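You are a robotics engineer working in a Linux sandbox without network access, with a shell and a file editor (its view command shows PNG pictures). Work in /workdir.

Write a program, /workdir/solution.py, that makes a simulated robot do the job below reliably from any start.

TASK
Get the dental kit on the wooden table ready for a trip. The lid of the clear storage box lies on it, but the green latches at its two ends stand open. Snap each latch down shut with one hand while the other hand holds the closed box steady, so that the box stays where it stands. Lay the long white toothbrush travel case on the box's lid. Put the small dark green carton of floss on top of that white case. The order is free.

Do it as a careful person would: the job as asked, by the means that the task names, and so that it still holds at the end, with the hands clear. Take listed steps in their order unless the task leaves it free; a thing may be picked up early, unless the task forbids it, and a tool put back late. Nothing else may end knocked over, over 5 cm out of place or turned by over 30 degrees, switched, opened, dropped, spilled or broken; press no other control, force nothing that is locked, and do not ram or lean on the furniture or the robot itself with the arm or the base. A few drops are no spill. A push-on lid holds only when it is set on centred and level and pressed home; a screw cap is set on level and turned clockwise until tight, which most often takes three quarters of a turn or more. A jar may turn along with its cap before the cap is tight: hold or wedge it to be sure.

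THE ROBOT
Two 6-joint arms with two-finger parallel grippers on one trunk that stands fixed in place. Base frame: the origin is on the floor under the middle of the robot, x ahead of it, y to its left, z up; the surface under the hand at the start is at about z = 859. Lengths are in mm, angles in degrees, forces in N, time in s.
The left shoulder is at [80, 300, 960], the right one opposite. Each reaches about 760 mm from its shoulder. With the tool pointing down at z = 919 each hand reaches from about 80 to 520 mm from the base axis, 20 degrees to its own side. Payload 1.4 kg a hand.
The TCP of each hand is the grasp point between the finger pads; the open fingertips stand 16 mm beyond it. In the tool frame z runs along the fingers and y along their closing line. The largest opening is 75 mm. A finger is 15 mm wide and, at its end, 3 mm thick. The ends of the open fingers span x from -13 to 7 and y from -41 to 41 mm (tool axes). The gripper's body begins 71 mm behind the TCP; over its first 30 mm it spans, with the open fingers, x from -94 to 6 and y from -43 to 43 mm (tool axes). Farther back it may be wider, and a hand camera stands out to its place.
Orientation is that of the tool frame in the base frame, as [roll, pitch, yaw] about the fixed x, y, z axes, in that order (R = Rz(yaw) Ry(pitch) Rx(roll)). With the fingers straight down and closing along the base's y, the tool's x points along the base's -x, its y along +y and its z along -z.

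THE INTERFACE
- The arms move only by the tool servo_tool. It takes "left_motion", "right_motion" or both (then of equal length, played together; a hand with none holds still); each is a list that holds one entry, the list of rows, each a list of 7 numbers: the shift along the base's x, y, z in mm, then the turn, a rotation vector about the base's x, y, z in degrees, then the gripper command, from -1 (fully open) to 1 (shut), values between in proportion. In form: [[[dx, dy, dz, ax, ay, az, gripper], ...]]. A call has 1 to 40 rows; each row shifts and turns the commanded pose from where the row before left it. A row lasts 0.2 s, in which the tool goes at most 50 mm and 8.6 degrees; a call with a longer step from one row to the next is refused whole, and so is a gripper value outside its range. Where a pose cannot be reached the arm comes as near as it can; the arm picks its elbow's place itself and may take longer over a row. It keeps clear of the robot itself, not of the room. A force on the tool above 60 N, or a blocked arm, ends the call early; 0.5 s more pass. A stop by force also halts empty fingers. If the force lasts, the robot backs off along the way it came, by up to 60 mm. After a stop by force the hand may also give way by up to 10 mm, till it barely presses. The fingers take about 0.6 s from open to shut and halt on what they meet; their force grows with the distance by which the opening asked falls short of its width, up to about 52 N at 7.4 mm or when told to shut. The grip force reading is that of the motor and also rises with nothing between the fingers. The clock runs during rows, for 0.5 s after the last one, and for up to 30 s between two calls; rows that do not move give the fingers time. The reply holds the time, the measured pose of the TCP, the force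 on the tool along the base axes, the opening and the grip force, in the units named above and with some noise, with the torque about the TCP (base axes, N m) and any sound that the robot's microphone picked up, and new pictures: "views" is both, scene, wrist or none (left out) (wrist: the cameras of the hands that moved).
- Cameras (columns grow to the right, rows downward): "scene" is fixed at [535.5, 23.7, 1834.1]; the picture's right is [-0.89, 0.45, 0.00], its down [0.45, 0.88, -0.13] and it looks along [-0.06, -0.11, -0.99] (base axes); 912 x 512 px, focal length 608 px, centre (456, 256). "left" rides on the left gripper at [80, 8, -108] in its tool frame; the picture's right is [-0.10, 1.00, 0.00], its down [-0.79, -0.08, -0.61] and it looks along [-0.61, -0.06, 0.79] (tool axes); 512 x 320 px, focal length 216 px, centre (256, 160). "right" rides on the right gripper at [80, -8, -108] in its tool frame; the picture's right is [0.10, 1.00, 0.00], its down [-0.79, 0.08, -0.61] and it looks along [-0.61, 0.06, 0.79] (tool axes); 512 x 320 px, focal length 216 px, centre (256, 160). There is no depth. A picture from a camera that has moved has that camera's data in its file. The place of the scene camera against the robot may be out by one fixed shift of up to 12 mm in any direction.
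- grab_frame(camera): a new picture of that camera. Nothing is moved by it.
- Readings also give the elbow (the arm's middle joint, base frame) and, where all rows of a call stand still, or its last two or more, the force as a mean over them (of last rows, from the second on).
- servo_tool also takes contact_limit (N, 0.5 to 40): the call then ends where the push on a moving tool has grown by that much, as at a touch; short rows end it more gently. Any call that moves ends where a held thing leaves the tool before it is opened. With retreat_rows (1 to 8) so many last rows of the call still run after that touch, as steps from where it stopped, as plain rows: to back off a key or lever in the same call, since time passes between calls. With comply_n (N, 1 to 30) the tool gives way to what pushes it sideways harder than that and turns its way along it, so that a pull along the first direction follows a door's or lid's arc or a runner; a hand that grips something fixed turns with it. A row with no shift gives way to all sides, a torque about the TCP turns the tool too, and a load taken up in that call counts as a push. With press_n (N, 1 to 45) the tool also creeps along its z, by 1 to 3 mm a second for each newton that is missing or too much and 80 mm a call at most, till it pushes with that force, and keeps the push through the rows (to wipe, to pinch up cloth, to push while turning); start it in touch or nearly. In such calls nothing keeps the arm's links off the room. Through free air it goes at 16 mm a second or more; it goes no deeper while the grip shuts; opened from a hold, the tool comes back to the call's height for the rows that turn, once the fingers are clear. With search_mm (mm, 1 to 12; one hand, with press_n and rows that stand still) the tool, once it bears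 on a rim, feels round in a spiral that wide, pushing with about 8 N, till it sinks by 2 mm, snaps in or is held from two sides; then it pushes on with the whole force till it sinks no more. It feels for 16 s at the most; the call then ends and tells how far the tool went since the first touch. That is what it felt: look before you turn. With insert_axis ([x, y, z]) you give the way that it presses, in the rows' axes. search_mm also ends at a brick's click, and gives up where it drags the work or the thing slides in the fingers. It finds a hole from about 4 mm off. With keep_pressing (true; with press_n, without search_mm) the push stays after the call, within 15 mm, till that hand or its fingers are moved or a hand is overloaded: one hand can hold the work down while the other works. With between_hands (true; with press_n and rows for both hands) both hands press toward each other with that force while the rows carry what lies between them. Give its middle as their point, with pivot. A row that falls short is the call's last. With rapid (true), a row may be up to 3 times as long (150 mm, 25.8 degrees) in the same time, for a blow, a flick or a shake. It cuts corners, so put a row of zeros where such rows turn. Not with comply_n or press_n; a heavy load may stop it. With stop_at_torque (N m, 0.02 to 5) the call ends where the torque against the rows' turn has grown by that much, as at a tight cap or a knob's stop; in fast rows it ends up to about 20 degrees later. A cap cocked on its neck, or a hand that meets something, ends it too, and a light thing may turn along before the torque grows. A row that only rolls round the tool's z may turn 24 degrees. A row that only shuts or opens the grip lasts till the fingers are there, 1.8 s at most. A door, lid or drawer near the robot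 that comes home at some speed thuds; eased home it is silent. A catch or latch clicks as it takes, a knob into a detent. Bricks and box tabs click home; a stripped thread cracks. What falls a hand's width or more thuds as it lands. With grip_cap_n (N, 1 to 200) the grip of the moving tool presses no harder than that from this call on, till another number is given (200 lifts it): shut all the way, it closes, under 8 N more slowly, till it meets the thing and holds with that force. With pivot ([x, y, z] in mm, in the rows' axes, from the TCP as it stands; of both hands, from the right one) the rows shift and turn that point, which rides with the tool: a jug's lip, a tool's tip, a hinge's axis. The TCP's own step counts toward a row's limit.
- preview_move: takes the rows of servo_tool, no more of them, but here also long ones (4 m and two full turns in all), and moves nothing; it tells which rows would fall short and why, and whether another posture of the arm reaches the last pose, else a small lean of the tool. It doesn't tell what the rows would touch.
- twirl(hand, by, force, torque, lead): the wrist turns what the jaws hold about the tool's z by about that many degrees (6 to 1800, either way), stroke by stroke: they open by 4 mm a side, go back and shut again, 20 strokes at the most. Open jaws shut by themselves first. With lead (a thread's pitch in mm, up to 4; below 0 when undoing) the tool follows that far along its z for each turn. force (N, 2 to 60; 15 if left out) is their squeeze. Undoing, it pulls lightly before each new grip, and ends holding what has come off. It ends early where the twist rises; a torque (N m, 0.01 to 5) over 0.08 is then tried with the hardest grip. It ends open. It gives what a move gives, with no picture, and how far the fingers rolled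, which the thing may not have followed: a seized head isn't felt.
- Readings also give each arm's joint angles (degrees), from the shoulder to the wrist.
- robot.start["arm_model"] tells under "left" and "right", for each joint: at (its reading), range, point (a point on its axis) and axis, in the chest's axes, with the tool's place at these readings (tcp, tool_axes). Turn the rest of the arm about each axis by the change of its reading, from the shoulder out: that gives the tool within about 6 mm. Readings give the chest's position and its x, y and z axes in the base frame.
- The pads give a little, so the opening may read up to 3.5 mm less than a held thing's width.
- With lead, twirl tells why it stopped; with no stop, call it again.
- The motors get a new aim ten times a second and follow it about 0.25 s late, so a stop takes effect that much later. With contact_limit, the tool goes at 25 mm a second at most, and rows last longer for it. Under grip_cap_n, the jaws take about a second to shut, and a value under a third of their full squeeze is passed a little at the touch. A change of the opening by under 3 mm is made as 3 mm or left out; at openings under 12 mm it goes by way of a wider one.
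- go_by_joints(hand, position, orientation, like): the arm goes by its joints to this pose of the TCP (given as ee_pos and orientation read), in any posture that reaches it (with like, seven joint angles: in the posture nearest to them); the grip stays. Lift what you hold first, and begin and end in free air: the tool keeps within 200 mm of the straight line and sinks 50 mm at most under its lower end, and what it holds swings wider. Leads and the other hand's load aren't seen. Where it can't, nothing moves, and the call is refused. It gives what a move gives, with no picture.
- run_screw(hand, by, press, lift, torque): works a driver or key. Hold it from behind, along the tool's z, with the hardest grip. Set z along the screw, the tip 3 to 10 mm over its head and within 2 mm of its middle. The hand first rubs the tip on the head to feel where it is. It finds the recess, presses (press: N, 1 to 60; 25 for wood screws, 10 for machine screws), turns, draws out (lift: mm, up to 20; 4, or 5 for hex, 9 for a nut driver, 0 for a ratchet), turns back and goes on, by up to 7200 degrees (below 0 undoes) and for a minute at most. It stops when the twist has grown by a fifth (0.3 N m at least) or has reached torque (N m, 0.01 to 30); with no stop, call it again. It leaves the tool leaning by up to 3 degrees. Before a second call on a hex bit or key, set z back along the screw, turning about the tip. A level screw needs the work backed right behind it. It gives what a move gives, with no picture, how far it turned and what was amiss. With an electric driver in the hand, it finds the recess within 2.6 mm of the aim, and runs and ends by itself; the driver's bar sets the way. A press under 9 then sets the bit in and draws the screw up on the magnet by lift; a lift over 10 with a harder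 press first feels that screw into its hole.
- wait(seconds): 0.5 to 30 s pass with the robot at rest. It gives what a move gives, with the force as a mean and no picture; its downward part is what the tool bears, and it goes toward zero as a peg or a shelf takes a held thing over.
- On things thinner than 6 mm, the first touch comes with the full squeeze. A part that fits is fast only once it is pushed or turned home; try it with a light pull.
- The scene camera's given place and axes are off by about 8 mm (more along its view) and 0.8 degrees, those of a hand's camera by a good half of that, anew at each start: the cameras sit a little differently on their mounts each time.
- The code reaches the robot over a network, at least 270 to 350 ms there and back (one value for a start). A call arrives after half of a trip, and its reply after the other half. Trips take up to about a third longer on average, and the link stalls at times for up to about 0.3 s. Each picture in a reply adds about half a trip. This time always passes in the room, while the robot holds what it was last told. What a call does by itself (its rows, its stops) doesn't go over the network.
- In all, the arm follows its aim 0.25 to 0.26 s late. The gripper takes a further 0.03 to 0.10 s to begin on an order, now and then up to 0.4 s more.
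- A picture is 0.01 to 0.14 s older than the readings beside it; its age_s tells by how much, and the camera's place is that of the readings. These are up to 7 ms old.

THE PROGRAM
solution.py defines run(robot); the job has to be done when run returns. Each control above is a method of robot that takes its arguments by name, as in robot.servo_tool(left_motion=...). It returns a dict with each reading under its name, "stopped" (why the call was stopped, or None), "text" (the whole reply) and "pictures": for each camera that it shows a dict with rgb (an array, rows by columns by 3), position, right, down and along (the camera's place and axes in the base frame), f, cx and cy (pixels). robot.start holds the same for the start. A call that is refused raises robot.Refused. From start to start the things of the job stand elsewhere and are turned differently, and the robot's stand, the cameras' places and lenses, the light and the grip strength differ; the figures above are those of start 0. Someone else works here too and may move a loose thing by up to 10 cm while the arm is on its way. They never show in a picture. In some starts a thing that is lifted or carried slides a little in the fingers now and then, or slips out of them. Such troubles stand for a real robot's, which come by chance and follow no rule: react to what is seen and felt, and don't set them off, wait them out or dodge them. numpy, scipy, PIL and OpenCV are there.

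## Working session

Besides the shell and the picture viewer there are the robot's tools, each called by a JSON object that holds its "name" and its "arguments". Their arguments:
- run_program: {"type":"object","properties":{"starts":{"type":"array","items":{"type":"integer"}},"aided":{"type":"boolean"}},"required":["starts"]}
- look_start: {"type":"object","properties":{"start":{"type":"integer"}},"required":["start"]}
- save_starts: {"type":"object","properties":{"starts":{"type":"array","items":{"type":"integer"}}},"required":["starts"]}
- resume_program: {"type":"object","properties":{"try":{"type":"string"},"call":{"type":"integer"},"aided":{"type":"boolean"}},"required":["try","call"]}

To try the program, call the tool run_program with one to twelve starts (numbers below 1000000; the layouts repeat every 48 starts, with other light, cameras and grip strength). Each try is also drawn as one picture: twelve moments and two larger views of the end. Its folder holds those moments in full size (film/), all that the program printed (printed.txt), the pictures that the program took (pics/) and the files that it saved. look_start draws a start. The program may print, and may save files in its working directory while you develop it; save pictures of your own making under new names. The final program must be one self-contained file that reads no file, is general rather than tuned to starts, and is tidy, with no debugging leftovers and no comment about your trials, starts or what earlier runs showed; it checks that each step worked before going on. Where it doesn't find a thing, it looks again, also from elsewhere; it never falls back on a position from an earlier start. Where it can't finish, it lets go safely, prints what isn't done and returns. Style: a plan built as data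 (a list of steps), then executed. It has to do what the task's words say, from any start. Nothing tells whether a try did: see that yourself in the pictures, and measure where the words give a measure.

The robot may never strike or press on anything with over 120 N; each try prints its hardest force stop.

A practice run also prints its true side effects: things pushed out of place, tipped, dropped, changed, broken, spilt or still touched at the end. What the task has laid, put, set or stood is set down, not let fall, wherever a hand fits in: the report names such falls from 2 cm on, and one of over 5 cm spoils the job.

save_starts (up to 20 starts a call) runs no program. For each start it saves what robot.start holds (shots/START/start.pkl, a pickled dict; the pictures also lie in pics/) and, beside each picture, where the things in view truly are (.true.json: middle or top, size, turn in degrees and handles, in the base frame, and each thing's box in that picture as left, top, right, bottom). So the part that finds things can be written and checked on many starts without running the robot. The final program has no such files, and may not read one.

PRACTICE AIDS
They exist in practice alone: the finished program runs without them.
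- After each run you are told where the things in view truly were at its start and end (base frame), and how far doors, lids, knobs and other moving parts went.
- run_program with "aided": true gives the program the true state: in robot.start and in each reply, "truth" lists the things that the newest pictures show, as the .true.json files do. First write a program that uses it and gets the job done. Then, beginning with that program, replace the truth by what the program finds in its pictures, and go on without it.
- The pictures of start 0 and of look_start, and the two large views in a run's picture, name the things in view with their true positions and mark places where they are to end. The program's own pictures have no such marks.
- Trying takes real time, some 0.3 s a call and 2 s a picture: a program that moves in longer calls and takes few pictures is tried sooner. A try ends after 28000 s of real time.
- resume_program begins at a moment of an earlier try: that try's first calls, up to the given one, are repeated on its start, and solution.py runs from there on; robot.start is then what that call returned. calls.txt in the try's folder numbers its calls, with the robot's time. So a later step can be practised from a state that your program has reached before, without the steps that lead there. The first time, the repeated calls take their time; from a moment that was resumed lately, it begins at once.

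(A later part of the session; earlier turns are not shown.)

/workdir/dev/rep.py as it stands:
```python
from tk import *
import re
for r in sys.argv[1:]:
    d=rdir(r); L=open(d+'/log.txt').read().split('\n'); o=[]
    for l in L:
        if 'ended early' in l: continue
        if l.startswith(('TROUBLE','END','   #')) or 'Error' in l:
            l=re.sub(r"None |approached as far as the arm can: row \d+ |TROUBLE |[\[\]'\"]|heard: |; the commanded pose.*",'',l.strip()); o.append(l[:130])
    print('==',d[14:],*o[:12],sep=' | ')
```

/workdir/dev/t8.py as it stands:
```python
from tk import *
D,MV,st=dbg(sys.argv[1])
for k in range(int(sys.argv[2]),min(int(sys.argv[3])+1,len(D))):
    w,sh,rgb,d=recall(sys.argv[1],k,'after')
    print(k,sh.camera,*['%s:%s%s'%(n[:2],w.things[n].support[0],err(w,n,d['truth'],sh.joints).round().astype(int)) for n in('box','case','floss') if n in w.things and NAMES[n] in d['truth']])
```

{"name": "run_program", "arguments": {"starts": [160,163,164,165,166,167,168,169,170,171,172,173], "aided": true}}

```text
start 160: the program ran to its end; ended at 327 s after 136 calls; force stops 0; side effects: none; picture: runs/069_start160/film.png
truly, at the start (base frame, mm): clear storage box middle [561.0, 7.0, 891.0], turned 156.0 degrees; clear box front latch middle [622.0, 135.0, 938.0], turned to 90.0 degrees (shut 0.0, open 90.0); clear box back latch middle [508.0, -124.0, 938.0], turned to 90.0 degrees (shut 0.0, open 90.0); toothbrush travel case middle [457.0, -206.0, 873.0], turned 98.0 degrees; clear box lid middle [561.0, 7.0, 932.0], turned 156.0 degrees; mint floss pack middle [571.0, 303.0, 866.0], turned -117.0 degrees; throat lozenges pack middle [598.0, 215.0, 878.0], turned 178.0 degrees; guest towel middle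 [623.0, -453.0, 857.0], its own corners [[371.0, -288.0, 857.0], [356.0, -579.0, 860.0], [857.0, -609.0, 857.0], [873.0, -317.0, 858.0]], 100% lying open; whitening strips box middle [575.0, 77.0, 875.0], turned 156.0 degrees; floss picks box middle [544.0, -29.0, 875.0], turned 156.0 degrees; toothbrush middle [583.0, -16.0, 899.0], turned 156.0 degrees; battery tester button middle [765.0, -170.0, 876.0], slid to -0.0 (shut 0.0, open 2.0); cotton scarf middle [655.0, 596.0, 857.0], its own corners [[409.0, 858.0, 857.0], [400.0, 361.0, 859.0], [899.0, 339.0, 857.0], [908.0, 835.0, 857.0]], 100% lying open; rechargeable battery middle [766.0, 150.0, 867.0], turned -96.0 degrees; battery tester middle [782.0, -158.0, 867.0], turned -100.0 degrees; rechargeable battery middle [765.0, 119.0, 867.0], turned -92.0 degrees
truly, at the end (base frame, mm): clear storage box middle [560.0, 7.0, 891.0], turned 157.0 degrees; clear box front latch middle [618.0, 127.0, 920.0], turned to -0.0 degrees (shut 0.0, open 90.0); clear box back latch middle [512.0, -117.0, 920.0], turned to -0.0 degrees (shut 0.0, open 90.0); toothbrush travel case middle [559.0, 10.0, 954.0], turned 152.0 degrees; clear box lid middle [560.0, 7.0, 932.0], turned 157.0 degrees; mint floss pack middle [557.0, 7.0, 980.0], turned 113.0 degrees; guest towel middle [623.0, -453.0, 857.0], its own corners [[371.0, -288.0, 857.0], [356.0, -579.0, 860.0], [857.0, -609.0, 857.0], [873.0, -317.0, 858.0]], 100% lying open; throat lozenges pack middle [598.0, 215.0, 878.0], turned 178.0 degrees
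truly, parts that move: clear box front latch turns from 0 (shut) to 90 (open) degrees: 90 at the start, -0 to 90 on the way, -0 at the end; clear box back latch turns from 0 (shut) to 90 (open) degrees: 90 at the start, -0 to 90 on the way, -0 at the end; battery tester button slides from 0 (shut) to 2 (open) mm: -0 at the start, -0 to -0 on the way, -0 at the end

start 163: the program ran to its end; ended at 324 s after 137 calls; force stops 0; side effects: none; picture: runs/069_start163/film.png
truly, at the start (base frame, mm): clear storage box middle [574.0, 49.0, 896.0], turned -174.0 degrees; clear box front latch middle [564.0, 190.0, 943.0], turned to 90.0 degrees (shut 0.0, open 90.0); clear box back latch middle [594.0, -92.0, 943.0], turned to 90.0 degrees (shut 0.0, open 90.0); toothbrush travel case middle [640.0, -201.0, 877.0], turned -78.0 degrees; clear box lid middle [574.0, 49.0, 937.0], turned -174.0 degrees; mint floss pack middle [486.0, 248.0, 871.0], turned 122.0 degrees; whitening strips box middle [552.0, 117.0, 880.0], turned -174.0 degrees; throat lozenges pack middle [704.0, 252.0, 883.0], turned 178.0 degrees; guest towel middle [649.0, -486.0, 861.0], its own corners [[396.0, -322.0, 862.0], [382.0, -613.0, 864.0], [884.0, -640.0, 862.0], [897.0, -349.0, 862.0]], 100% lying open; toothbrush middle [605.0, 40.0, 903.0], turned -174.0 degrees; floss picks box middle [578.0, 9.0, 880.0], turned -174.0 degrees; cotton scarf middle [676.0, 563.0, 861.0], its own corners [[428.0, 824.0, 862.0], [422.0, 327.0, 863.0], [921.0, 307.0, 862.0], [927.0, 804.0, 862.0]], 100% lying open; battery tester middle [806.0, -190.0, 872.0], turned -100.0 degrees; rechargeable battery middle [789.0, 118.0, 872.0], turned -96.0 degrees; rechargeable battery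 middle [788.0, 87.0, 872.0], turned -92.0 degrees
truly, at the end (base frame, mm): clear storage box middle [572.0, 49.0, 896.0], turned -174.0 degrees; clear box front latch middle [562.0, 182.0, 924.0], turned to -0.0 degrees (shut 0.0, open 90.0); clear box back latch middle [592.0, -82.0, 924.0], turned to -0.0 degrees (shut 0.0, open 90.0); toothbrush travel case middle [565.0, 47.0, 958.0], turned -24.0 degrees; clear box lid middle [572.0, 49.0, 937.0], turned -174.0 degrees; mint floss pack middle [560.0, 50.0, 985.0], turned 112.0 degrees; guest towel middle [649.0, -486.0, 861.0], its own corners [[396.0, -322.0, 862.0], [382.0, -613.0, 864.0], [884.0, -640.0, 862.0], [897.0, -349.0, 862.0]], 100% lying open; whitening strips box middle [550.0, 117.0, 880.0], turned -174.0 degrees
truly, parts that move: clear box front latch turns from 0 (shut) to 90 (open) degrees: 90 at the start, -0 to 90 on the way, -0 at the end; clear box back latch turns from 0 (shut) to 90 (open) degrees: 90 at the start, -0 to 90 on the way, -0 at the end; battery tester button slides from 0 (shut) to 2 (open) mm: -0 at the start, -0 to -0 on the way, -0 at the end

start 164: the program ran to its end; ended at 266 s after 112 calls; force stops 0; side effects: none; picture: runs/069_start164/film.png
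truly, at the start (base frame, mm): clear storage box middle [529.0, 40.0, 892.0], turned 98.0 degrees; clear box front latch middle [670.0, 55.0, 939.0], turned to 90.0 degrees (shut 0.0, open 90.0); clear box back latch middle [390.0, 14.0, 939.0], turned to 90.0 degrees (shut 0.0, open 90.0); toothbrush travel case middle [457.0, -215.0, 873.0], turned 159.0 degrees; clear box lid middle [529.0, 40.0, 933.0], turned 98.0 degrees; mint floss pack middle [497.0, 174.0, 866.0], turned 29.0 degrees; throat lozenges pack middle [624.0, 243.0, 878.0], turned -180.0 degrees; floss picks box middle [490.0, 34.0, 876.0], turned 98.0 degrees; whitening strips box middle [596.0, 64.0, 876.0], turned 98.0 degrees; toothbrush middle [522.0, 8.0, 900.0], turned 98.0 degrees; cotton scarf middle [608.0, 553.0, 857.0], its own corners [[353.0, 807.0, 858.0], [361.0, 310.0, 859.0], [860.0, 304.0, 858.0], [853.0, 801.0, 858.0]], 100% lying open; guest towel middle [611.0, -496.0, 858.0], its own corners [[354.0, -340.0, 858.0], [348.0, -631.0, 860.0], [850.0, -644.0, 858.0], [856.0, -352.0, 859.0]], 100% lying open; rechargeable battery middle [734.0, 111.0, 868.0], turned -94.0 degrees; rechargeable battery middle [734.0, 80.0, 868.0], turned -90.0 degrees; rechargeable battery middle [734.0, 49.0, 868.0], turned -86.0 degrees; battery dish middle [734.0, 33.0, 866.0], turned -90.0 degrees
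truly, at the end (base frame, mm): clear storage box middle [529.0, 39.0, 892.0], turned 98.0 degrees; clear box front latch middle [661.0, 54.0, 920.0], turned to -0.0 degrees (shut 0.0, open 90.0); clear box back latch middle [398.0, 15.0, 920.0], turned to -0.0 degrees (shut 0.0, open 90.0); toothbrush travel case middle [527.0, 30.0, 954.0], turned 106.0 degrees; clear box lid middle [529.0, 39.0, 933.0], turned 98.0 degrees; mint floss pack middle [524.0, 25.0, 980.0], turned 32.0 degrees; guest towel middle [611.0, -496.0, 858.0], its own corners [[354.0, -340.0, 858.0], [348.0, -631.0, 860.0], [850.0, -644.0, 858.0], [856.0, -352.0, 859.0]], 100% lying open; cotton scarf middle [608.0, 553.0, 857.0], its own corners [[353.0, 807.0, 858.0], [361.0, 310.0, 859.0], [860.0, 304.0, 858.0], [853.0, 801.0, 858.0]], 100% lying open; throat lozenges pack middle [624.0, 243.0, 878.0], turned -180.0 degrees
truly, parts that move: clear box front latch turns from 0 (shut) to 90 (open) degrees: 90 at the start, -0 to 90 on the way, -0 at the end; clear box back latch turns from 0 (shut) to 90 (open) degrees: 90 at the start, -0 to 90 on the way, -0 at the end; battery tester button slides from 0 (shut) to 2 (open) mm: -0 at the start, -0 to -0 on the way, -0 at the end

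start 165: the program ran to its end; ended at 274 s after 108 calls; force stops 0; side effects: none; picture: runs/069_start165/film.png
truly, at the start (base frame, mm): clear storage box middle [526.0, 34.0, 903.0], turned -116.0 degrees; clear box front latch middle [401.0, 101.0, 950.0], turned to 90.0 degrees (shut 0.0, open 90.0); clear box back latch middle [656.0, -23.0, 950.0], turned to 90.0 degrees (shut 0.0, open 90.0); toothbrush travel case middle [591.0, -206.0, 885.0], turned -45.0 degrees; clear box lid middle [526.0, 34.0, 944.0], turned -116.0 degrees; mint floss pack middle [471.0, 235.0, 878.0], turned 176.0 degrees; whitening strips box middle [457.0, 52.0, 887.0], turned -116.0 degrees; toothbrush middle [550.0, 56.0, 911.0], turned -116.0 degrees; guest towel middle [628.0, -482.0, 869.0], its own corners [[373.0, -321.0, 869.0], [363.0, -613.0, 872.0], [865.0, -634.0, 869.0], [875.0, -342.0, 870.0]], 100% lying open; floss picks box middle [562.0, 17.0, 887.0], turned -116.0 degrees; throat lozenges pack middle [698.0, 256.0, 889.0], turned 179.0 degrees; cotton scarf middle [641.0, 567.0, 869.0], its own corners [[391.0, 825.0, 869.0], [391.0, 328.0, 871.0], [890.0, 315.0, 869.0], [890.0, 811.0, 869.0]], 100% lying open
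truly, at the end (base frame, mm): clear storage box middle [526.0, 34.0, 903.0], turned -116.0 degrees; clear box front latch middle [409.0, 97.0, 931.0], turned to -0.0 degrees (shut 0.0, open 90.0); clear box back latch middle [647.0, -20.0, 931.0], turned to -0.0 degrees (shut 0.0, open 90.0); toothbrush travel case middle [526.0, 35.0, 966.0], turned -100.0 degrees; clear box lid middle [526.0, 34.0, 944.0], turned -116.0 degrees; mint floss pack middle [520.0, 36.0, 993.0], turned 163.0 degrees; guest towel middle [628.0, -482.0, 869.0], its own corners [[373.0, -321.0, 869.0], [363.0, -613.0, 872.0], [865.0, -634.0, 869.0], [875.0, -342.0, 870.0]], 100% lying open; whitening strips box middle [456.0, 52.0, 887.0], turned -116.0 degrees; cotton scarf middle [641.0, 567.0, 869.0], its own corners [[391.0, 825.0, 869.0], [391.0, 328.0, 871.0], [890.0, 315.0, 869.0], [890.0, 811.0, 869.0]], 100% lying open
truly, parts that move: clear box front latch turns from 0 (shut) to 90 (open) degrees: 90 at the start, -0 to 90 on the way, -0 at the end; clear box back latch turns from 0 (shut) to 90 (open) degrees: 90 at the start, -0 to 90 on the way, -0 at the end; battery tester button slides from 0 (shut) to 2 (open) mm: -0 at the start, -0 to -0 on the way, -0 at the end

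start 166: the program ran to its end; ended at 323 s after 122 calls; force stops 0; side effects: none; picture: runs/069_start166/film.png
truly, at the start (base frame, mm): clear storage box middle [477.0, 28.0, 893.0], turned 138.0 degrees; clear box front latch middle [575.0, 131.0, 940.0], turned to 90.0 degrees (shut 0.0, open 90.0); clear box back latch middle [387.0, -81.0, 940.0], turned to 90.0 degrees (shut 0.0, open 90.0); toothbrush travel case middle [563.0, -169.0, 875.0], turned -78.0 degrees; clear box lid middle [477.0, 28.0, 934.0], turned 138.0 degrees; mint floss pack middle [437.0, 220.0, 868.0], turned 65.0 degrees; throat lozenges pack middle [617.0, 236.0, 878.0], turned -178.0 degrees; whitening strips box middle [513.0, 91.0, 877.0], turned 138.0 degrees; floss picks box middle [451.0, -2.0, 877.0], turned 138.0 degrees; toothbrush middle [492.0, -1.0, 901.0], turned 138.0 degrees; guest towel middle [642.0, -502.0, 859.0], its own corners [[379.0, -356.0, 859.0], [385.0, -647.0, 862.0], [887.0, -641.0, 859.0], [881.0, -350.0, 860.0]], 100% lying open; cotton scarf middle [599.0, 546.0, 859.0], its own corners [[335.0, 790.0, 859.0], [362.0, 294.0, 861.0], [861.0, 307.0, 859.0], [835.0, 803.0, 859.0]], 100% lying open; battery tester button middle [764.0, -210.0, 878.0], slid to -0.0 (shut 0.0, open 2.0); battery tester middle [780.0, -197.0, 869.0], turned -96.0 degrees; rechargeable battery middle [742.0, 109.0, 869.0], turned -92.0 degrees; rechargeable battery middle [744.0, 78.0, 869.0], turned -88.0 degrees
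truly, at the end (base frame, mm): clear storage box middle [477.0, 30.0, 893.0], turned 139.0 degrees; clear box front latch middle [568.0, 127.0, 921.0], turned to -0.0 degrees (shut 0.0, open 90.0); clear box back latch middle [393.0, -73.0, 921.0], turned to -0.0 degrees (shut 0.0, open 90.0); toothbrush travel case middle [478.0, 28.0, 956.0], turned -43.0 degrees; clear box lid middle [477.0, 30.0, 934.0], turned 139.0 degrees; mint floss pack middle [485.0, 35.0, 982.0], turned -152.0 degrees; cotton scarf middle [599.0, 546.0, 859.0], its own corners [[335.0, 790.0, 859.0], [362.0, 294.0, 861.0], [861.0, 307.0, 859.0], [835.0, 803.0, 859.0]], 100% lying open; throat lozenges pack middle [617.0, 236.0, 878.0], turned -178.0 degrees; whitening strips box middle [512.0, 93.0, 877.0], turned 139.0 degrees; guest towel middle [642.0, -502.0, 859.0], its own corners [[379.0, -356.0, 859.0], [385.0, -647.0, 862.0], [887.0, -641.0, 859.0], [881.0, -350.0, 860.0]], 100% lying open
truly, parts that move: clear box front latch turns from 0 (shut) to 90 (open) degrees: 90 at the start, -0 to 90 on the way, -0 at the end; clear box back latch turns from 0 (shut) to 90 (open) degrees: 90 at the start, -0 to 90 on the way, -0 at the end; battery tester button slides from 0 (shut) to 2 (open) mm: -0 at the start, -0 to -0 on the way, -0 at the end

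start 167: the program ran to its end; ended at 269 s after 117 calls; force stops 0; side effects: none; picture: runs/069_start167/film.png
truly, at the start (base frame, mm): clear storage box middle [510.0, 91.0, 900.0], turned 172.0 degrees; clear box front latch middle [534.0, 230.0, 947.0], turned to 90.0 degrees (shut 0.0, open 90.0); clear box back latch middle [495.0, -50.0, 947.0], turned to 90.0 degrees (shut 0.0, open 90.0); toothbrush travel case middle [512.0, -199.0, 881.0], turned 73.0 degrees; clear box lid middle [510.0, 91.0, 941.0], turned 172.0 degrees; mint floss pack middle [555.0, 319.0, 874.0], turned -39.0 degrees; whitening strips box middle [505.0, 162.0, 884.0], turned 172.0 degrees; throat lozenges pack middle [628.0, 310.0, 887.0], turned -180.0 degrees; guest towel middle [589.0, -429.0, 866.0], its own corners [[331.0, -274.0, 866.0], [327.0, -565.0, 868.0], [829.0, -576.0, 866.0], [833.0, -284.0, 867.0]], 100% lying open; toothbrush middle [538.0, 75.0, 908.0], turned 172.0 degrees; floss picks box middle [504.0, 51.0, 884.0], turned 172.0 degrees; rechargeable battery middle [709.0, 179.0, 876.0], turned -94.0 degrees; rechargeable battery middle [709.0, 148.0, 876.0], turned -90.0 degrees; rechargeable battery middle [710.0, 117.0, 876.0], turned -86.0 degrees; cotton scarf middle [581.0, 621.0, 865.0], its own corners [[325.0, 873.0, 866.0], [335.0, 376.0, 867.0], [834.0, 373.0, 866.0], [824.0, 869.0, 866.0]], 100% lying open; battery dish middle [710.0, 101.0, 874.0], turned -90.0 degrees
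truly, at the end (base frame, mm): clear storage box middle [511.0, 91.0, 900.0], turned 172.0 degrees; clear box front latch middle [533.0, 222.0, 928.0], turned to -0.0 degrees (shut 0.0, open 90.0); clear box back latch middle [498.0, -41.0, 928.0], turned to -0.0 degrees (shut 0.0, open 90.0); toothbrush travel case middle [510.0, 89.0, 963.0], turned 161.0 degrees; clear box lid middle [511.0, 91.0, 941.0], turned 172.0 degrees; mint floss pack middle [510.0, 89.0, 989.0], turned -73.0 degrees; guest towel middle [589.0, -429.0, 866.0], its own corners [[331.0, -274.0, 866.0], [327.0, -565.0, 868.0], [829.0, -576.0, 866.0], [833.0, -284.0, 867.0]], 100% lying open; whitening strips box middle [505.0, 163.0, 884.0], turned 172.0 degrees; throat lozenges pack middle [628.0, 310.0, 887.0], turned -180.0 degrees; cotton scarf middle [581.0, 621.0, 865.0], its own corners [[325.0, 873.0, 866.0], [335.0, 376.0, 867.0], [834.0, 373.0, 866.0], [824.0, 869.0, 866.0]], 100% lying open
truly, parts that move: clear box front latch turns from 0 (shut) to 90 (open) degrees: 90 at the start, -0 to 90 on the way, -0 at the end; clear box back latch turns from 0 (shut) to 90 (open) degrees: 90 at the start, -0 to 90 on the way, -0 at the end; battery tester button slides from 0 (shut) to 2 (open) mm: -0 at the start, -0 to -0 on the way, -0 at the end

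start 168: the program ran to its end; ended at 293 s after 115 calls; force stops 0; side effects: none; picture: runs/069_start168/film.png
truly, at the start (base frame, mm): clear storage box middle [515.0, -81.0, 890.0], turned 178.0 degrees; clear box front latch middle [526.0, 60.0, 937.0], turned to 90.0 degrees (shut 0.0, open 90.0); clear box back latch middle [515.0, -223.0, 937.0], turned to 90.0 degrees (shut 0.0, open 90.0); toothbrush travel case middle [579.0, -279.0, 872.0], turned 106.0 degrees; clear box lid middle [515.0, -81.0, 931.0], turned 178.0 degrees; mint floss pack middle [473.0, 134.0, 865.0], turned -150.0 degrees; throat lozenges pack middle [538.0, 152.0, 875.0], turned -174.0 degrees; floss picks box middle [514.0, -121.0, 874.0], turned 178.0 degrees; toothbrush middle [545.0, -94.0, 898.0], turned 178.0 degrees; cotton scarf middle [612.0, 471.0, 856.0], its own corners [[334.0, 699.0, 856.0], [389.0, 206.0, 858.0], [887.0, 248.0, 856.0], [832.0, 741.0, 856.0]], 100% lying open; whitening strips box middle [503.0, -10.0, 874.0], turned 178.0 degrees; guest towel middle [715.0, -573.0, 856.0], its own corners [[444.0, -442.0, 856.0], [466.0, -732.0, 859.0], [967.0, -697.0, 856.0], [945.0, -406.0, 857.0]], 100% lying open; battery tester button middle [819.0, -274.0, 875.0], slid to -0.0 (shut 0.0, open 2.0); battery tester middle [835.0, -260.0, 866.0], turned -92.0 degrees; rechargeable battery middle [795.0, -111.0, 866.0], turned -80.0 degrees
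truly, at the end (base frame, mm): clear storage box middle [516.0, -81.0, 890.0], turned 178.0 degrees; clear box front latch middle [527.0, 51.0, 919.0], turned to -0.0 degrees (shut 0.0, open 90.0); clear box back latch middle [515.0, -215.0, 919.0], turned to -0.0 degrees (shut 0.0, open 90.0); toothbrush travel case middle [510.0, -74.0, 953.0], turned 169.0 degrees; clear box lid middle [516.0, -81.0, 931.0], turned 178.0 degrees; mint floss pack middle [513.0, -76.0, 979.0], turned -102.0 degrees; cotton scarf middle [612.0, 471.0, 856.0], its own corners [[334.0, 699.0, 856.0], [389.0, 206.0, 858.0], [887.0, 248.0, 856.0], [832.0, 741.0, 856.0]], 100% lying open; throat lozenges pack middle [538.0, 152.0, 875.0], turned -174.0 degrees; floss picks box middle [514.0, -121.0, 874.0], turned 178.0 degrees; toothbrush middle [545.0, -95.0, 898.0], turned 178.0 degrees
truly, parts that move: clear box front latch turns from 0 (shut) to 90 (open) degrees: 90 at the start, -0 to 90 on the way, -0 at the end; clear box back latch turns from 0 (shut) to 90 (open) degrees: 90 at the start, -0 to 90 on the way, -0 at the end; battery tester button slides from 0 (shut) to 2 (open) mm: -0 at the start, -0 to -0 on the way, -0 at the end

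start 169: the program ran to its end; ended at 324 s after 128 calls; force stops 0; side effects: none; picture: runs/069_start169/film.png
truly, at the start (base frame, mm): clear storage box middle [596.0, -39.0, 890.0], turned -176.0 degrees; clear box front latch middle [592.0, 102.0, 937.0], turned to 90.0 degrees (shut 0.0, open 90.0); clear box back latch middle [611.0, -180.0, 937.0], turned to 90.0 degrees (shut 0.0, open 90.0); toothbrush travel case middle [551.0, -255.0, 872.0], turned -79.0 degrees; clear box lid middle [596.0, -39.0, 931.0], turned -176.0 degrees; mint floss pack middle [480.0, 143.0, 865.0], turned 75.0 degrees; throat lozenges pack middle [563.0, 172.0, 875.0], turned -179.0 degrees; guest towel middle [626.0, -483.0, 856.0], its own corners [[365.0, -333.0, 856.0], [367.0, -625.0, 859.0], [869.0, -625.0, 856.0], [867.0, -334.0, 857.0]], 100% lying open; floss picks box middle [599.0, -79.0, 874.0], turned -176.0 degrees; whitening strips box middle [577.0, 30.0, 874.0], turned -176.0 degrees; toothbrush middle [627.0, -49.0, 898.0], turned -176.0 degrees; cotton scarf middle [597.0, 566.0, 856.0], its own corners [[336.0, 813.0, 856.0], [356.0, 316.0, 858.0], [855.0, 323.0, 856.0], [835.0, 819.0, 856.0]], 100% lying open; battery tester button middle [751.0, -193.0, 875.0], slid to -0.0 (shut 0.0, open 2.0); rechargeable battery middle [734.0, 126.0, 866.0], turned -93.0 degrees; battery tester middle [768.0, -180.0, 866.0], turned -97.0 degrees; rechargeable battery middle [735.0, 95.0, 866.0], turned -89.0 degrees
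truly, at the end (base frame, mm): clear storage box middle [597.0, -39.0, 890.0], turned -176.0 degrees; clear box front latch middle [593.0, 94.0, 919.0], turned to -0.0 degrees (shut 0.0, open 90.0); clear box back latch middle [611.0, -172.0, 919.0], turned to -0.0 degrees (shut 0.0, open 90.0); toothbrush travel case middle [576.0, -27.0, 953.0], turned -22.0 degrees; clear box lid middle [597.0, -39.0, 931.0], turned -176.0 degrees; mint floss pack middle [581.0, -21.0, 979.0], turned 59.0 degrees; cotton scarf middle [597.0, 566.0, 856.0], its own corners [[336.0, 813.0, 856.0], [356.0, 316.0, 858.0], [855.0, 323.0, 856.0], [835.0, 819.0, 856.0]], 100% lying open; throat lozenges pack middle [563.0, 172.0, 875.0], turned -179.0 degrees; guest towel middle [626.0, -483.0, 856.0], its own corners [[365.0, -333.0, 856.0], [367.0, -625.0, 859.0], [869.0, -625.0, 856.0], [867.0, -334.0, 857.0]], 100% lying open
truly, parts that move: clear box front latch turns from 0 (shut) to 90 (open) degrees: 90 at the start, -0 to 90 on the way, -0 at the end; clear box back latch turns from 0 (shut) to 90 (open) degrees: 90 at the start, -0 to 90 on the way, -0 at the end; battery tester button slides from 0 (shut) to 2 (open) mm: -0 at the start, -0 to -0 on the way, -0 at the end

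start 170: the program ran to its end; ended at 580 s after 219 calls; force stops 0; side effects: none; picture: runs/069_start170/film.png
truly, at the start (base frame, mm): clear storage box middle [546.0, 24.0, 892.0], turned 97.0 degrees; clear box front latch middle [687.0, 36.0, 939.0], turned to 90.0 degrees (shut 0.0, open 90.0); clear box back latch middle [406.0, 2.0, 939.0], turned to 90.0 degrees (shut 0.0, open 90.0); toothbrush travel case middle [459.0, -179.0, 873.0], turned 129.0 degrees; clear box lid middle [546.0, 24.0, 933.0], turned 97.0 degrees; mint floss pack middle [627.0, 249.0, 867.0], turned -115.0 degrees; throat lozenges pack middle [631.0, 168.0, 879.0], turned 176.0 degrees; floss picks box middle [506.0, 19.0, 876.0], turned 97.0 degrees; whitening strips box middle [613.0, 47.0, 876.0], turned 97.0 degrees; toothbrush middle [537.0, -7.0, 900.0], turned 97.0 degrees; guest towel middle [627.0, -493.0, 858.0], its own corners [[383.0, -318.0, 858.0], [355.0, -608.0, 860.0], [855.0, -659.0, 858.0], [882.0, -369.0, 859.0]], 100% lying open; cotton scarf middle [704.0, 553.0, 858.0], its own corners [[469.0, 825.0, 858.0], [439.0, 330.0, 859.0], [937.0, 286.0, 858.0], [967.0, 781.0, 858.0]], 100% lying open; rechargeable battery middle [796.0, 102.0, 868.0], turned -98.0 degrees
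truly, at the end (base frame, mm): clear storage box middle [545.0, 25.0, 892.0], turned 97.0 degrees; clear box front latch middle [678.0, 35.0, 920.0], turned to -0.0 degrees (shut 0.0, open 90.0); clear box back latch middle [413.0, 4.0, 920.0], turned to -0.0 degrees (shut 0.0, open 90.0); toothbrush travel case middle [541.0, 22.0, 955.0], turned 100.0 degrees; clear box lid middle [545.0, 25.0, 933.0], turned 97.0 degrees; mint floss pack middle [538.0, 22.0, 981.0], turned -150.0 degrees; guest towel middle [627.0, -493.0, 858.0], its own corners [[383.0, -318.0, 858.0], [355.0, -608.0, 860.0], [855.0, -659.0, 858.0], [882.0, -369.0, 859.0]], 100% lying open
truly, parts that move: clear box front latch turns from 0 (shut) to 90 (open) degrees: 90 at the start, -0 to 90 on the way, -0 at the end; clear box back latch turns from 0 (shut) to 90 (open) degrees: 90 at the start, -0 to 90 on the way, -0 at the end; battery tester button slides from 0 (shut) to 2 (open) mm: -0 at the start, -0 to -0 on the way, -0 at the end
Not done: snap the first latch shut (the box is not seen where it was)

start 171: the program ran to its end; ended at 327 s after 135 calls; force stops 0; side effects: none; picture: runs/069_start171/film.png
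truly, at the start (base frame, mm): clear storage box middle [489.0, -58.0, 885.0], turned 157.0 degrees; clear box front latch middle [548.0, 71.0, 932.0], turned to 90.0 degrees (shut 0.0, open 90.0); clear box back latch middle [438.0, -190.0, 932.0], turned to 90.0 degrees (shut 0.0, open 90.0); toothbrush travel case middle [527.0, -285.0, 867.0], turned 69.0 degrees; clear box lid middle [489.0, -58.0, 926.0], turned 157.0 degrees; mint floss pack middle [415.0, 193.0, 860.0], turned -168.0 degrees; throat lozenges pack middle [546.0, 184.0, 872.0], turned 177.0 degrees; floss picks box middle [473.0, -94.0, 869.0], turned 157.0 degrees; toothbrush middle [512.0, -80.0, 893.0], turned 157.0 degrees; whitening strips box middle [502.0, 13.0, 869.0], turned 157.0 degrees; cotton scarf middle [674.0, 489.0, 851.0], its own corners [[432.0, 754.0, 851.0], [415.0, 258.0, 853.0], [914.0, 228.0, 851.0], [930.0, 724.0, 851.0]], 100% lying open; guest towel middle [625.0, -560.0, 851.0], its own corners [[376.0, -391.0, 851.0], [356.0, -681.0, 854.0], [857.0, -719.0, 851.0], [876.0, -428.0, 852.0]], 100% lying open; battery tester button middle [771.0, -279.0, 870.0], slid to -0.0 (shut 0.0, open 2.0); battery tester middle [789.0, -268.0, 861.0], turned -101.0 degrees; rechargeable battery middle [770.0, -114.0, 861.0], turned -89.0 degrees; rechargeable battery middle [772.0, -83.0, 861.0], turned -93.0 degrees
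truly, at the end (base frame, mm): clear storage box middle [489.0, -57.0, 885.0], turned 157.0 degrees; clear box front latch middle [545.0, 63.0, 914.0], turned to -0.0 degrees (shut 0.0, open 90.0); clear box back latch middle [442.0, -182.0, 914.0], turned to -0.0 degrees (shut 0.0, open 90.0); toothbrush travel case middle [482.0, -56.0, 948.0], turned 151.0 degrees; clear box lid middle [489.0, -57.0, 926.0], turned 157.0 degrees; mint floss pack middle [483.0, -56.0, 975.0], turned 99.0 degrees; throat lozenges pack middle [546.0, 184.0, 872.0], turned 177.0 degrees; floss picks box middle [474.0, -94.0, 869.0], turned 157.0 degrees; guest towel middle [625.0, -560.0, 851.0], its own corners [[376.0, -391.0, 851.0], [356.0, -681.0, 854.0], [857.0, -719.0, 851.0], [876.0, -428.0, 852.0]], 100% lying open; toothbrush middle [512.0, -80.0, 893.0], turned 157.0 degrees
truly, parts that move: clear box front latch turns from 0 (shut) to 90 (open) degrees: 90 at the start, -0 to 90 on the way, -0 at the end; clear box back latch turns from 0 (shut) to 90 (open) degrees: 90 at the start, -0 to 90 on the way, -0 at the end; battery tester button slides from 0 (shut) to 2 (open) mm: -0 at the start, -0 to -0 on the way, -0 at the end

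start 172: the program ran to its end; ended at 300 s after 120 calls; force stops 0; side effects: none; picture: runs/069_start172/film.png
truly, at the start (base frame, mm): clear storage box middle [538.0, 1.0, 901.0], turned 141.0 degrees; clear box front latch middle [631.0, 109.0, 948.0], turned to 90.0 degrees (shut 0.0, open 90.0); clear box back latch middle [454.0, -112.0, 948.0], turned to 90.0 degrees (shut 0.0, open 90.0); toothbrush travel case middle [470.0, -253.0, 882.0], turned 77.0 degrees; clear box lid middle [538.0, 1.0, 941.0], turned 141.0 degrees; mint floss pack middle [467.0, 225.0, 875.0], turned -67.0 degrees; throat lozenges pack middle [539.0, 245.0, 887.0], turned 177.0 degrees; whitening strips box middle [570.0, 65.0, 885.0], turned 141.0 degrees; floss picks box middle [513.0, -30.0, 885.0], turned 141.0 degrees; cotton scarf middle [642.0, 550.0, 866.0], its own corners [[401.0, 816.0, 866.0], [383.0, 320.0, 868.0], [882.0, 289.0, 866.0], [899.0, 785.0, 867.0]], 100% lying open; guest towel middle [592.0, -498.0, 866.0], its own corners [[343.0, -328.0, 866.0], [323.0, -619.0, 869.0], [823.0, -658.0, 866.0], [844.0, -367.0, 867.0]], 100% lying open; toothbrush middle [554.0, -27.0, 908.0], turned 141.0 degrees; rechargeable battery middle [746.0, 102.0, 876.0], turned -97.0 degrees; rechargeable battery middle [744.0, 71.0, 876.0], turned -93.0 degrees; rechargeable battery middle [743.0, 40.0, 876.0], turned -89.0 degrees; battery tester button middle [739.0, -217.0, 886.0], slid to -0.0 (shut 0.0, open 2.0)
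truly, at the end (base frame, mm): clear storage box middle [539.0, 2.0, 901.0], turned 141.0 degrees; clear box front latch middle [625.0, 103.0, 929.0], turned to -0.0 degrees (shut 0.0, open 90.0); clear box back latch middle [460.0, -105.0, 929.0], turned to -0.0 degrees (shut 0.0, open 90.0); toothbrush travel case middle [532.0, 1.0, 963.0], turned 137.0 degrees; clear box lid middle [539.0, 2.0, 941.0], turned 141.0 degrees; mint floss pack middle [539.0, 2.0, 988.0], turned 4.0 degrees; throat lozenges pack middle [539.0, 245.0, 887.0], turned 177.0 degrees; guest towel middle [592.0, -498.0, 866.0], its own corners [[343.0, -328.0, 866.0], [323.0, -619.0, 869.0], [823.0, -658.0, 866.0], [844.0, -367.0, 867.0]], 100% lying open; cotton scarf middle [642.0, 550.0, 866.0], its own corners [[401.0, 816.0, 866.0], [383.0, 320.0, 868.0], [882.0, 289.0, 866.0], [899.0, 785.0, 867.0]], 100% lying open
truly, parts that move: clear box front latch turns from 0 (shut) to 90 (open) degrees: 90 at the start, -0 to 90 on the way, -0 at the end; clear box back latch turns from 0 (shut) to 90 (open) degrees: 90 at the start, -0 to 90 on the way, -0 at the end; battery tester button slides from 0 (shut) to 2 (open) mm: -0 at the start, -0 to -0 on the way, -0 at the end

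start 173: the program ran to its end; ended at 287 s after 114 calls; force stops 0; side effects: none; picture: runs/069_start173/film.png
truly, at the start (base frame, mm): clear storage box middle [499.0, 37.0, 887.0], turned 155.0 degrees; clear box front latch middle [563.0, 164.0, 934.0], turned to 90.0 degrees (shut 0.0, open 90.0); clear box back latch middle [444.0, -93.0, 934.0], turned to 90.0 degrees (shut 0.0, open 90.0); toothbrush travel case middle [518.0, -208.0, 868.0], turned 123.0 degrees; clear box lid middle [499.0, 37.0, 927.0], turned 155.0 degrees; mint floss pack middle [417.0, 272.0, 861.0], turned -154.0 degrees; throat lozenges pack middle [534.0, 227.0, 873.0], turned -174.0 degrees; whitening strips box middle [515.0, 107.0, 871.0], turned 155.0 degrees; guest towel middle [655.0, -433.0, 852.0], its own corners [[382.0, -306.0, 852.0], [409.0, -596.0, 855.0], [910.0, -553.0, 852.0], [882.0, -263.0, 853.0]], 100% lying open; floss picks box middle [482.0, 1.0, 871.0], turned 155.0 degrees; toothbrush middle [521.0, 14.0, 894.0], turned 155.0 degrees; cotton scarf middle [535.0, 610.0, 852.0], its own corners [[253.0, 833.0, 852.0], [317.0, 340.0, 854.0], [814.0, 391.0, 852.0], [750.0, 883.0, 853.0]], 100% lying open; battery tester button middle [755.0, -132.0, 872.0], slid to -0.0 (shut 0.0, open 2.0); battery tester middle [770.0, -118.0, 863.0], turned -92.0 degrees; rechargeable battery middle [710.0, 184.0, 862.0], turned -88.0 degrees; rechargeable battery middle [713.0, 153.0, 862.0], turned -84.0 degrees
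truly, at the end (base frame, mm): clear storage box middle [499.0, 37.0, 887.0], turned 155.0 degrees; clear box front latch middle [559.0, 156.0, 915.0], turned to -0.0 degrees (shut 0.0, open 90.0); clear box back latch middle [448.0, -86.0, 915.0], turned to -0.0 degrees (shut 0.0, open 90.0); toothbrush travel case middle [507.0, 34.0, 950.0], turned 152.0 degrees; clear box lid middle [499.0, 37.0, 927.0], turned 155.0 degrees; mint floss pack middle [507.0, 32.0, 976.0], turned 101.0 degrees; throat lozenges pack middle [534.0, 227.0, 873.0], turned -174.0 degrees; cotton scarf middle [535.0, 610.0, 852.0], its own corners [[253.0, 833.0, 852.0], [317.0, 340.0, 854.0], [814.0, 391.0, 852.0], [750.0, 883.0, 853.0]], 100% lying open; whitening strips box middle [515.0, 107.0, 871.0], turned 155.0 degrees; guest towel middle [655.0, -433.0, 852.0], its own corners [[382.0, -306.0, 852.0], [409.0, -596.0, 855.0], [910.0, -553.0, 852.0], [882.0, -263.0, 853.0]], 100% lying open
truly, parts that move: clear box front latch turns from 0 (shut) to 90 (open) degrees: 90 at the start, -0 to 90 on the way, -0 at the end; clear box back latch turns from 0 (shut) to 90 (open) degrees: 90 at the start, -0 to 90 on the way, -0 at the end; battery tester button slides from 0 (shut) to 2 (open) mm: -0 at the start, -0 to -0 on the way, -0 at the end
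```

```bash
cd /workdir/dev; python3 rep.py $(for s in 160 163 164 165 166 167 168 169 170 171 172 173; do echo 069:$s; done) | sed 's/stopped in row . (\(.\)[a-z]* hand): the held thing left the tool/LEFT\1/g' | cut -c6-330; cd ../runs; for d in 069*; do sed -n "/put ('floss/,\$p" $d/log.txt | grep width | head -5 | awk -v d=$d 'BEGIN{printf "%s ",substr(d,10)} {printf "%s ",$3} END{printf "| "}'; done
```

```text
069_start160 | #33 click | #54 click | #74 LEFTr | END #136 cpu 49
069_start163 | #32 click | #51 click | #74 LEFTr | END #137 cpu 52
069_start164 | #31 click | #50 click | END #112 cpu 45
069_start165 | #31 click | #53 click | END #108 cpu 45
069_start166 | #31 click | #53 click | END #122 cpu 54
069_start167 | #31 click | #51 click | #101 LEFTl | END #117 cpu 43
069_start168 | #32 click | #52 click | END #115 cpu 46
069_start169 | #33 click | #54 click | the floss is not seen where it was #93 | END #128 cpu 54
069_start170 | #35 click | #54 click | a latch stands open #116 | a latch stands open #119 | a latch stands open #122 | a latch stands open #125 | the latch does not fold #154 | the latch does not fold #180 | the box is not seen where it was #197 | the box is not seen where it was #211 | END #219 cpu 86
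069_start171 | #31 click | #50 click | #97 LEFTl | END #135 cpu 56
069_start172 | #33 click | #55 click | the case is not seen where it was #64 | END #120 cpu 46
069_start173 | #32 click | #54 click | END #114 cpu 48
160 4.0 3.9 3.8 4.2 3.8 | 163 3.8 3.7 4.5 4.4 4.8 | 164 3.3 3.8 3.2 3.1 4.0 | 165 4.6 4.1 4.5 4.9 3.9 | 166 4.0 4.5 4.4 3.9 3.6 | 167 2.4 1.9 2.2 2.6 2.5 | 168 2.1 2.4 1.9 2.2 1.8 | 169 4.6 4.6 5.1 4.4 4.8 | 170 4.9 5.3 5.3 4.9 4.8 | 171 3.2 2.3 2.0 1.6 1.5 | 172 3.2 3.6 3.2 3.5 3.2 | 173 2.1 2.1 2.2 2.3 2.5 | 
```

```bash
cd /workdir/runs; sed -n '/shut_latch/,$p' 069_start170/log.txt | head -52 | cut -c1-175
```

```text
shut_latch ('latch A',) #15 cpu 6
   plan latch A left right 1 [-81.4 -21.  -29.5 -22. ] [   0.1  -20.5  154.1  -22.  -186.9]
   12 observe #18 left [['box']] [ 0.8 -0.5 -4.5] fi 96/64/0 bo 89/60/10 bo 89/61/1 
   13 observe #21 right [] [  2.1   6.8 -14.4] bo 100/94/6 lo 92/86/3 fl 89/80/1 ca 88/55/2 
   go left #22 err [-1.   1.1  2.6] F [-4.1  0.5  1.1]
   14 observe #23 left [] [-0.1 -1.2  1.1] fi 96/65/0 bo 62/84/2 bo 62/84/2 bo 59/86/2 bo!57/86/2 bo 62/84/2 
   go right #24 err [-0.6  1.1 -0.2] F [4.2 3.3 2. ]
   go left #27 err [-0.   1.5  1.8] F [-4.7  1.8 -0.1]
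   go left #28 err [-1.  -1.3 14. ] F [ 4.8 -0.1  0.5]
   go left #30 err [ 2.2 -4.  -4. ] F [ 9.6 -1.5 -1.5]
   go left #31 err [0.4 2.5 0.2] F [-7.7  0.8  0.8]
   go left #32 err [ 1.3 -2.9 -1.9] F [ 9.8 -1.1 -0.8]
   go left #33 err [-0.3  1.7  0.9] F [-8.4  0.9  1.4]
   go left #34 err [ 1.4 -3.  -1.5] F [11.4 -1.3 -1. ]
   #35 None ['heard: click']
   push #35 [-15.3   0.8 -21.2] [-2  1  1] [ -21.7 -193.9   -9.5] [ 3 -3 27]
   go left #37 err [ 0.6  0.  -3.2] F [ 4.9 -0.3  0.2]
   go left #38 err [-3.4 -7.2 -4.4] F [ 7.1 -1.4 -1. ]
   go right #39 err [-0.9  1.2  1.5] F [-2.8 -3.7  0.6]
shut_latch ('latch B',) #39 cpu 13
   plan latch B right left 0 [  4.9 -32.8 160.3   0.9] [-41.4   0.5  49.4  15.  -93.2]
   15 observe #42 right [['box']] [0.3 0.  3.8] bo 100/94/1 bo 100/94/0 ca 93/82/1 
   16 observe #45 left [] [-0.1 -0.2  0.7] bo 100/96/0 te 73/68/5 
   go right #46 err [-0.5 -0.4 -2.7] F [-1.8  1.3  1.4]
   17 observe #47 right [] [-1.   1.  -0.5] bo 100/94/1 fl 61/56/1 fl 61/56/1 fl 61/56/1 fl!56/55/1 fl 61/56/1 
   go left #48 err [-1.5 -2.5  1.4] F [ 5.1 -0.4  0.2]
   go right #51 err [-0.3 -0.9 -2.6] F [-2.8 -3.6 -1.8]
   go right #52 err [-1.6  0.4  0. ] F [-0.3 -0.8  1.9]
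   go right #53 err [-4.3 -1.4 -4.7] F [-3.9 -3.   0.7]
   #54 None ['heard: click']
   push #54 [ -0.2   7.1 -28.8] [1 4 1] [ 13.9 -88.3  -3.3] [ 0  0 23]
   go right #56 err [-1.7  0.5 -0.6] F [ 2.8  4.1 -1.3]
   go right #57 err [ 0.4 -0.8 -0.5] F [ 1.  -1.4 -2.2]
   go left #58 err [0.  2.3 2. ] F [-7.6  1.9 -2.2]
put ('case', 'box') #58 cpu 21
   plan ('right', 'case', 'box', 1) 36 [-38.7   0.1   0.5  -3.7  -1.1  -7.3   3.3]
   plan ('right', 'case', 'box', 3) 165 [ 33.1  -9.1  20.   56.7  -8.4 -11.7 -44.8]
   fingers 75 74.9 0.1
   18 observe #63 right [['case']] [ 1.9 -1.3  1.6] fi 96/88/0 bo 72/66/1 te 66/62/0 te 66/62/1 te 66/62/1 te 66/63/1 te 66/63/1 ca 88/81/0 ca 95/81/0 ca!33/80/3 
   go right #66 err [ 0.2 -0.4 -1.3] F [-3.1  0.1 -0.3]
   19 observe #67 right [['case']] [-0.2  0.8  0. ] fi 98/88/0 bo 86/56/0 te 72/66/0 ca 79/58/1 ca 90/61/0 ca!55/66/0 
   go right #70 err [ 1.3 -0.1  0.8] F [-2.1 -0.7  0.6]
   20 observe #71 right [['case']] [-0.5  0.1 -0.3] fi 93/87/0 bo 72/43/0 bo 72/43/0 bo 72/43/0 bo 72/43/0 bo 70/43/0 te 78/70/0 ca!58/50/1 ca!58/49/1 ca 61/49/1 ca!58/49/1 ca
   fingers 0 49.8 10.3
   width 49.8 10.3 #72
   go right #73 err [-3.9 -0.7 -4.4] F [ 0.1 -1.2 -4.5]
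   go right #74 err [-3.8 -0.2 -4.5] F [-1.2  0.1 -1.7]
   width 49.8 10.6 #74
   21 observe #75 scene [['box']]  bo 80/71/3 bo 80/72/1 lo 93/78/0 fl 91/66/0 ca 75/89/1 te 77/70/0 
   width 49.8 10.7 #76
   22 observe #77 right [['case']] [-0.2 -0.6 -0.6] fl 70/43/0 fl 70/43/0 fl 70/43/0 fl 70/43/0 fl 70/43/0 te 75/71/0 ca 60/67/2 ca!58/66/1 ca 63/67/2 ca!52/67/1 ca!55/67/2 ca
   go right #80 err [1.9 0.1 9. ] F [3.6 2.7 0.7]
```

```bash
cd /workdir/dev; cat t89.py | head -20; python3 t8.py 069:170 8 22 | cut -c1-200; sed -n '/^withdraw/,$p' ../runs/069_start170/log.txt | head -6 | cut -c1-250; grep -B5 -A1 "#74 stopped" ../runs/069_start16[03]/log.txt | cut -c30-150; grep -B4 "#97 stopped" ../runs/069_start171/log.txt | cut -c1-100
```

```text
from tk import *
for f in sorted(glob.glob('../runs/0[2-9]*/dbg.pkl')):
    if 'left the tool' not in open(f.replace('dbg.pkl','log.txt')).read(): continue
    D,MV,S=pickle.load(open(f,'rb'))
    for k,(n,kw,r) in enumerate(MV):
        if r['stopped'] and 'left the tool' in r['stopped']:
            h='left' if 'left_motion' in kw else 'right'; j=k
            while MV[j-1][2][h+'_grasp_force']>1.5: j-=1
            print(f.split('/')[2],n,h,'calls since grasp',k-j,'moved',(np.array(r[h+'_ee_pos'])-MV[j][2][h+'_ee_pos']).round(),'dt %.1f'%(r['t']-MV[j][2]['t']),'w',MV[k-1][2][h+'_gripper_width'],r[h+'_gripper_width'],'F',MV[k-1][2][h+'_grasp_force'],r[h+'_grasp_force'],r['stopped'][11:17],len(kw[h+'_motion'][0]))
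8 left bo:t[ -4 -10   5   1] ca:t[-2 -9  0  0] fl:t[-7 -2 -1  0]
9 left bo:t[ -4 -10   4   0] ca:t[-3 -8 -1  0] fl:t[-6 -2 -2  1]
10 right bo:t[-2 -6  6  1] ca:t[ 1 -3  1  0] fl:t[-5  1  0  1]
11 right bo:t[-2 -6  5  1] ca:t[ 0 -3  0  1] fl:t[-4  2 -1  1]
12 left bo:t[8 1 5 2] ca:t[ 1 -3  0  0] fl:t[-3  1 -1  1]
13 right bo:t[7 3 5 2] ca:t[5 1 0 1] fl:t[-1  5 -1  1]
14 left bo:t[7 4 5 2] ca:t[6 1 0 1] fl:t[-1  5 -1  1]
15 right bo:t[6 2 5 2] ca:t[5 1 1 1] fl:t[-2  5 -1  1]
16 left bo:t[4 0 6 1] ca:t[5 1 1 1] fl:t[-2  5  0  1]
17 right bo:t[4 1 5 1] ca:t[5 1 0 1] fl:t[-2  5 -1  1]
18 right bo:t[2 2 6 1] ca:t[ 0 -2  1  1] fl:t[-2  5  0  1]
19 right bo:t[2 2 7 1] ca:t[3 0 2 1] fl:t[-2  5  1  1]
20 right bo:t[2 2 7 1] ca:t[3 0 2 1] fl:t[-2  5  1  1]
21 scene bo:t[ 1 -1  7  1] ca:r[2 1 0 0] fl:t[-2  5  1  1]
22 right bo:t[ 2 -1  8  1] ca:r[0 4 4 1] fl:t[-2  6  2  1]
withdraw () #114 cpu 44
search ('box', 'case', 'floss') #114 cpu 44
   32 observe #115 scene [{'box', 'tester', 'case', 'floss', 'lozenges'}]  bo 82/68/0 bo 79/68/0 lo 91/78/0 lo 91/78/0 fl 80/69/0 fl 80/70/0 ca 79/94/0 ca 81/94/0 te 77/71/0 te 80/71/0 
   33 find #116 scene ['box']  bo 96/73/5 bo 98/77/3 True
TROUBLE a latch stands open #116
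make_safe () #116 cpu 46
   width 50.1 14.9 #70
   go right #71 err [-1.4 -0.6 -0.3] F [ 3.8  1.4 -0.9]
   go right #72 err [-2.5 -1.2 -2.1] F [ 0.7  0.  -2.9]
   width 50.1 14.9 #72
   21 observe #73 scene [['box']]  bo!49/77/1 bo!54/74/0 lo 88/91/0 fl 75/83/0 ca 77/90/0 te 96/76/0 
   #74 stopped in row 6 (right hand): the held thing left the tool; the commanded pose is now the measured one ['stopped 
TROUBLE a move ended early (stopped in row 6 (right hand): the held thing left the tool; the commanded pose is now the me

   go right #70 err [1.2 0.6 0.6] F [-4.6 -0.5 -0.5]
   25 observe #71 right [['case']] [-0.5 -3.3 -0.5] fi 77/82/0 bo 100/87/1 ca 78/47/1 ca 76/46/0 ca!41/52/0 
   fingers 0 49.4 15.8
   width 49.4 15.8 #72
   go right #73 err [-6.  -2.  -7.6] F [ 4.9 -0.3 -1.6]
   #74 stopped in row 5 (right hand): the held thing left the tool; the commanded pose is now the measured one ['stopped 
TROUBLE a move ended early (stopped in row 5 (right hand): the held thing left the tool; the commanded pose is now the me
   width 29.2 3.2 #94
   go left #95 err [ 0.2  1.5 -0.1] F [ 4.1 -0.1 -1.4]
   go left #96 err [-1.1  1.1  1. ] F [ 0.3  0.4 -3.4]
   width 29.2 2.3 #96
   #97 stopped in row 1 (left hand): the held thing left the tool; the commanded pose is now the mea
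```

```bash
cd /workdir/dev; python3 t89.py | tail -9 | cut -c1-170; cat v1.py | head -30; sed -n '1,/shut_latch/p' ../runs/069_start170/log.txt | cut -c1-200; python3 v1.py 069:170:8 069:170:9 069:170:12 069:170:14
```

```text
059_start146 92 left calls since grasp 0 moved [0. 0. 0.] dt 0.0 w 48.3 27.3 F 0.1 1.7 row 4  4
059_start149 68 right calls since grasp 2 moved [-2.  2. 46.] dt 4.7 w 50.0 28.3 F 10.7 0.0 row 4  4
063_start158 112 left calls since grasp 2 moved [ 0.  1. 40.] dt 4.2 w 28.9 27.2 F 8.5 0.0 row 4  4
063_start160 95 left calls since grasp 0 moved [0. 0. 0.] dt 0.0 w 62.1 40.5 F 0.0 0.0 row 2  4
063_start160 202 left calls since grasp 0 moved [0. 0. 0.] dt 0.0 w 46.5 25.5 F 0.1 0.0 row 4  4
069_start160 74 right calls since grasp 4 moved [ 69.  -2. 102.] dt 9.1 w 50.1 20.5 F 14.8 0.0 row 6  17
069_start163 74 right calls since grasp 2 moved [-2.  0. 41.] dt 4.6 w 49.4 31.5 F 15.1 0.1 row 5  5
069_start167 101 left calls since grasp 0 moved [0. 0. 0.] dt 0.0 w 35.6 28.0 F 0.0 2.4 row 3  4
069_start171 97 left calls since grasp 3 moved [-2.  3. 39.] dt 4.4 w 29.2 29.2 F 2.3 2.9 row 1  1
from tk import *
T=[]
for a in sys.argv[1:]:
    run,k=a.rsplit(':',1)
    w,sh,rgb,d=recall(run,int(k),'after'); im=dots(w,sh,draw(w,sh,rgb),['case','floss'],1)
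    if sh.camera=='scene': im=im[150:470,200:712]
    T.append(label(im,a))
sheet(T,2)
   0 observe #0 left [] [ 0.  0. -0.] fi 96/83/2 
   1 observe #0 right [] [-0.  0.  0.] fi 96/88/1 
survey () #0 cpu 1
   go left #1 err [-0.6  0.4 -0.1] F [-2.4 -0.7 -3. ]
   go right #2 err [-1.2  0.3 -0.5] F [ 0.1  1.4 -1.7]
search ('box', 'case', 'floss') #2 cpu 1
   2 observe #5 scene [{'box', 'tester', 'case', 'floss', 'lozenges'}]  
   3 find #5 scene ['box']  bo 98/90/1 bo 99/95/6 True
   4 find #5 scene ['lozenges']  lo 91/79/1 True
   5 find #5 scene ['tester']  te 75/70/1 True
   6 find #5 scene ['case']  ca 100/93/1 ca 100/93/1 True
   7 find #5 scene ['floss']  fl 77/75/0 fl 91/67/1 True
   8 observe #7 left [['floss']] [-9.   2.1 -5.7] fi 98/90/0 bo 92/88/3 lo 98/89/0 ca 100/83/1 te 62/58/1 te 60/59/0 te 62/59/1 te 62/59/1 te 62/58/1 fl 93/73/1 fl 93/73/0 fl 66/69/0 fl!39/59/0 
   9 observe #9 left [['floss']] [-0.5  1.2  1.2] fi 100/87/0 bo 90/85/1 lo 91/92/0 ca 73/92/0 te!37/51/0 te!37/51/0 te!37/51/0 te!37/51/0 fl 93/82/0 fl 91/82/0 fl 93/81/0 fl!34/64/0 
   10 observe #12 right [['case']] [-1.8 -2.4  3.5] fi 99/86/0 bo 91/91/0 lo 100/74/2 fl 79/39/2 te 61/64/1 te 61/64/1 te 61/64/1 te 61/64/1 te 61/65/1 ca 95/87/6 ca 91/87/1 ca 77/91/2 
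   11 observe #14 right [['case']] [-1.   0.4  0.6] fi 97/90/0 bo 94/92/1 ca 96/70/1 ca 98/70/0 ca!45/71/0 
shut_latch ('latch A',) #15 cpu 6
```

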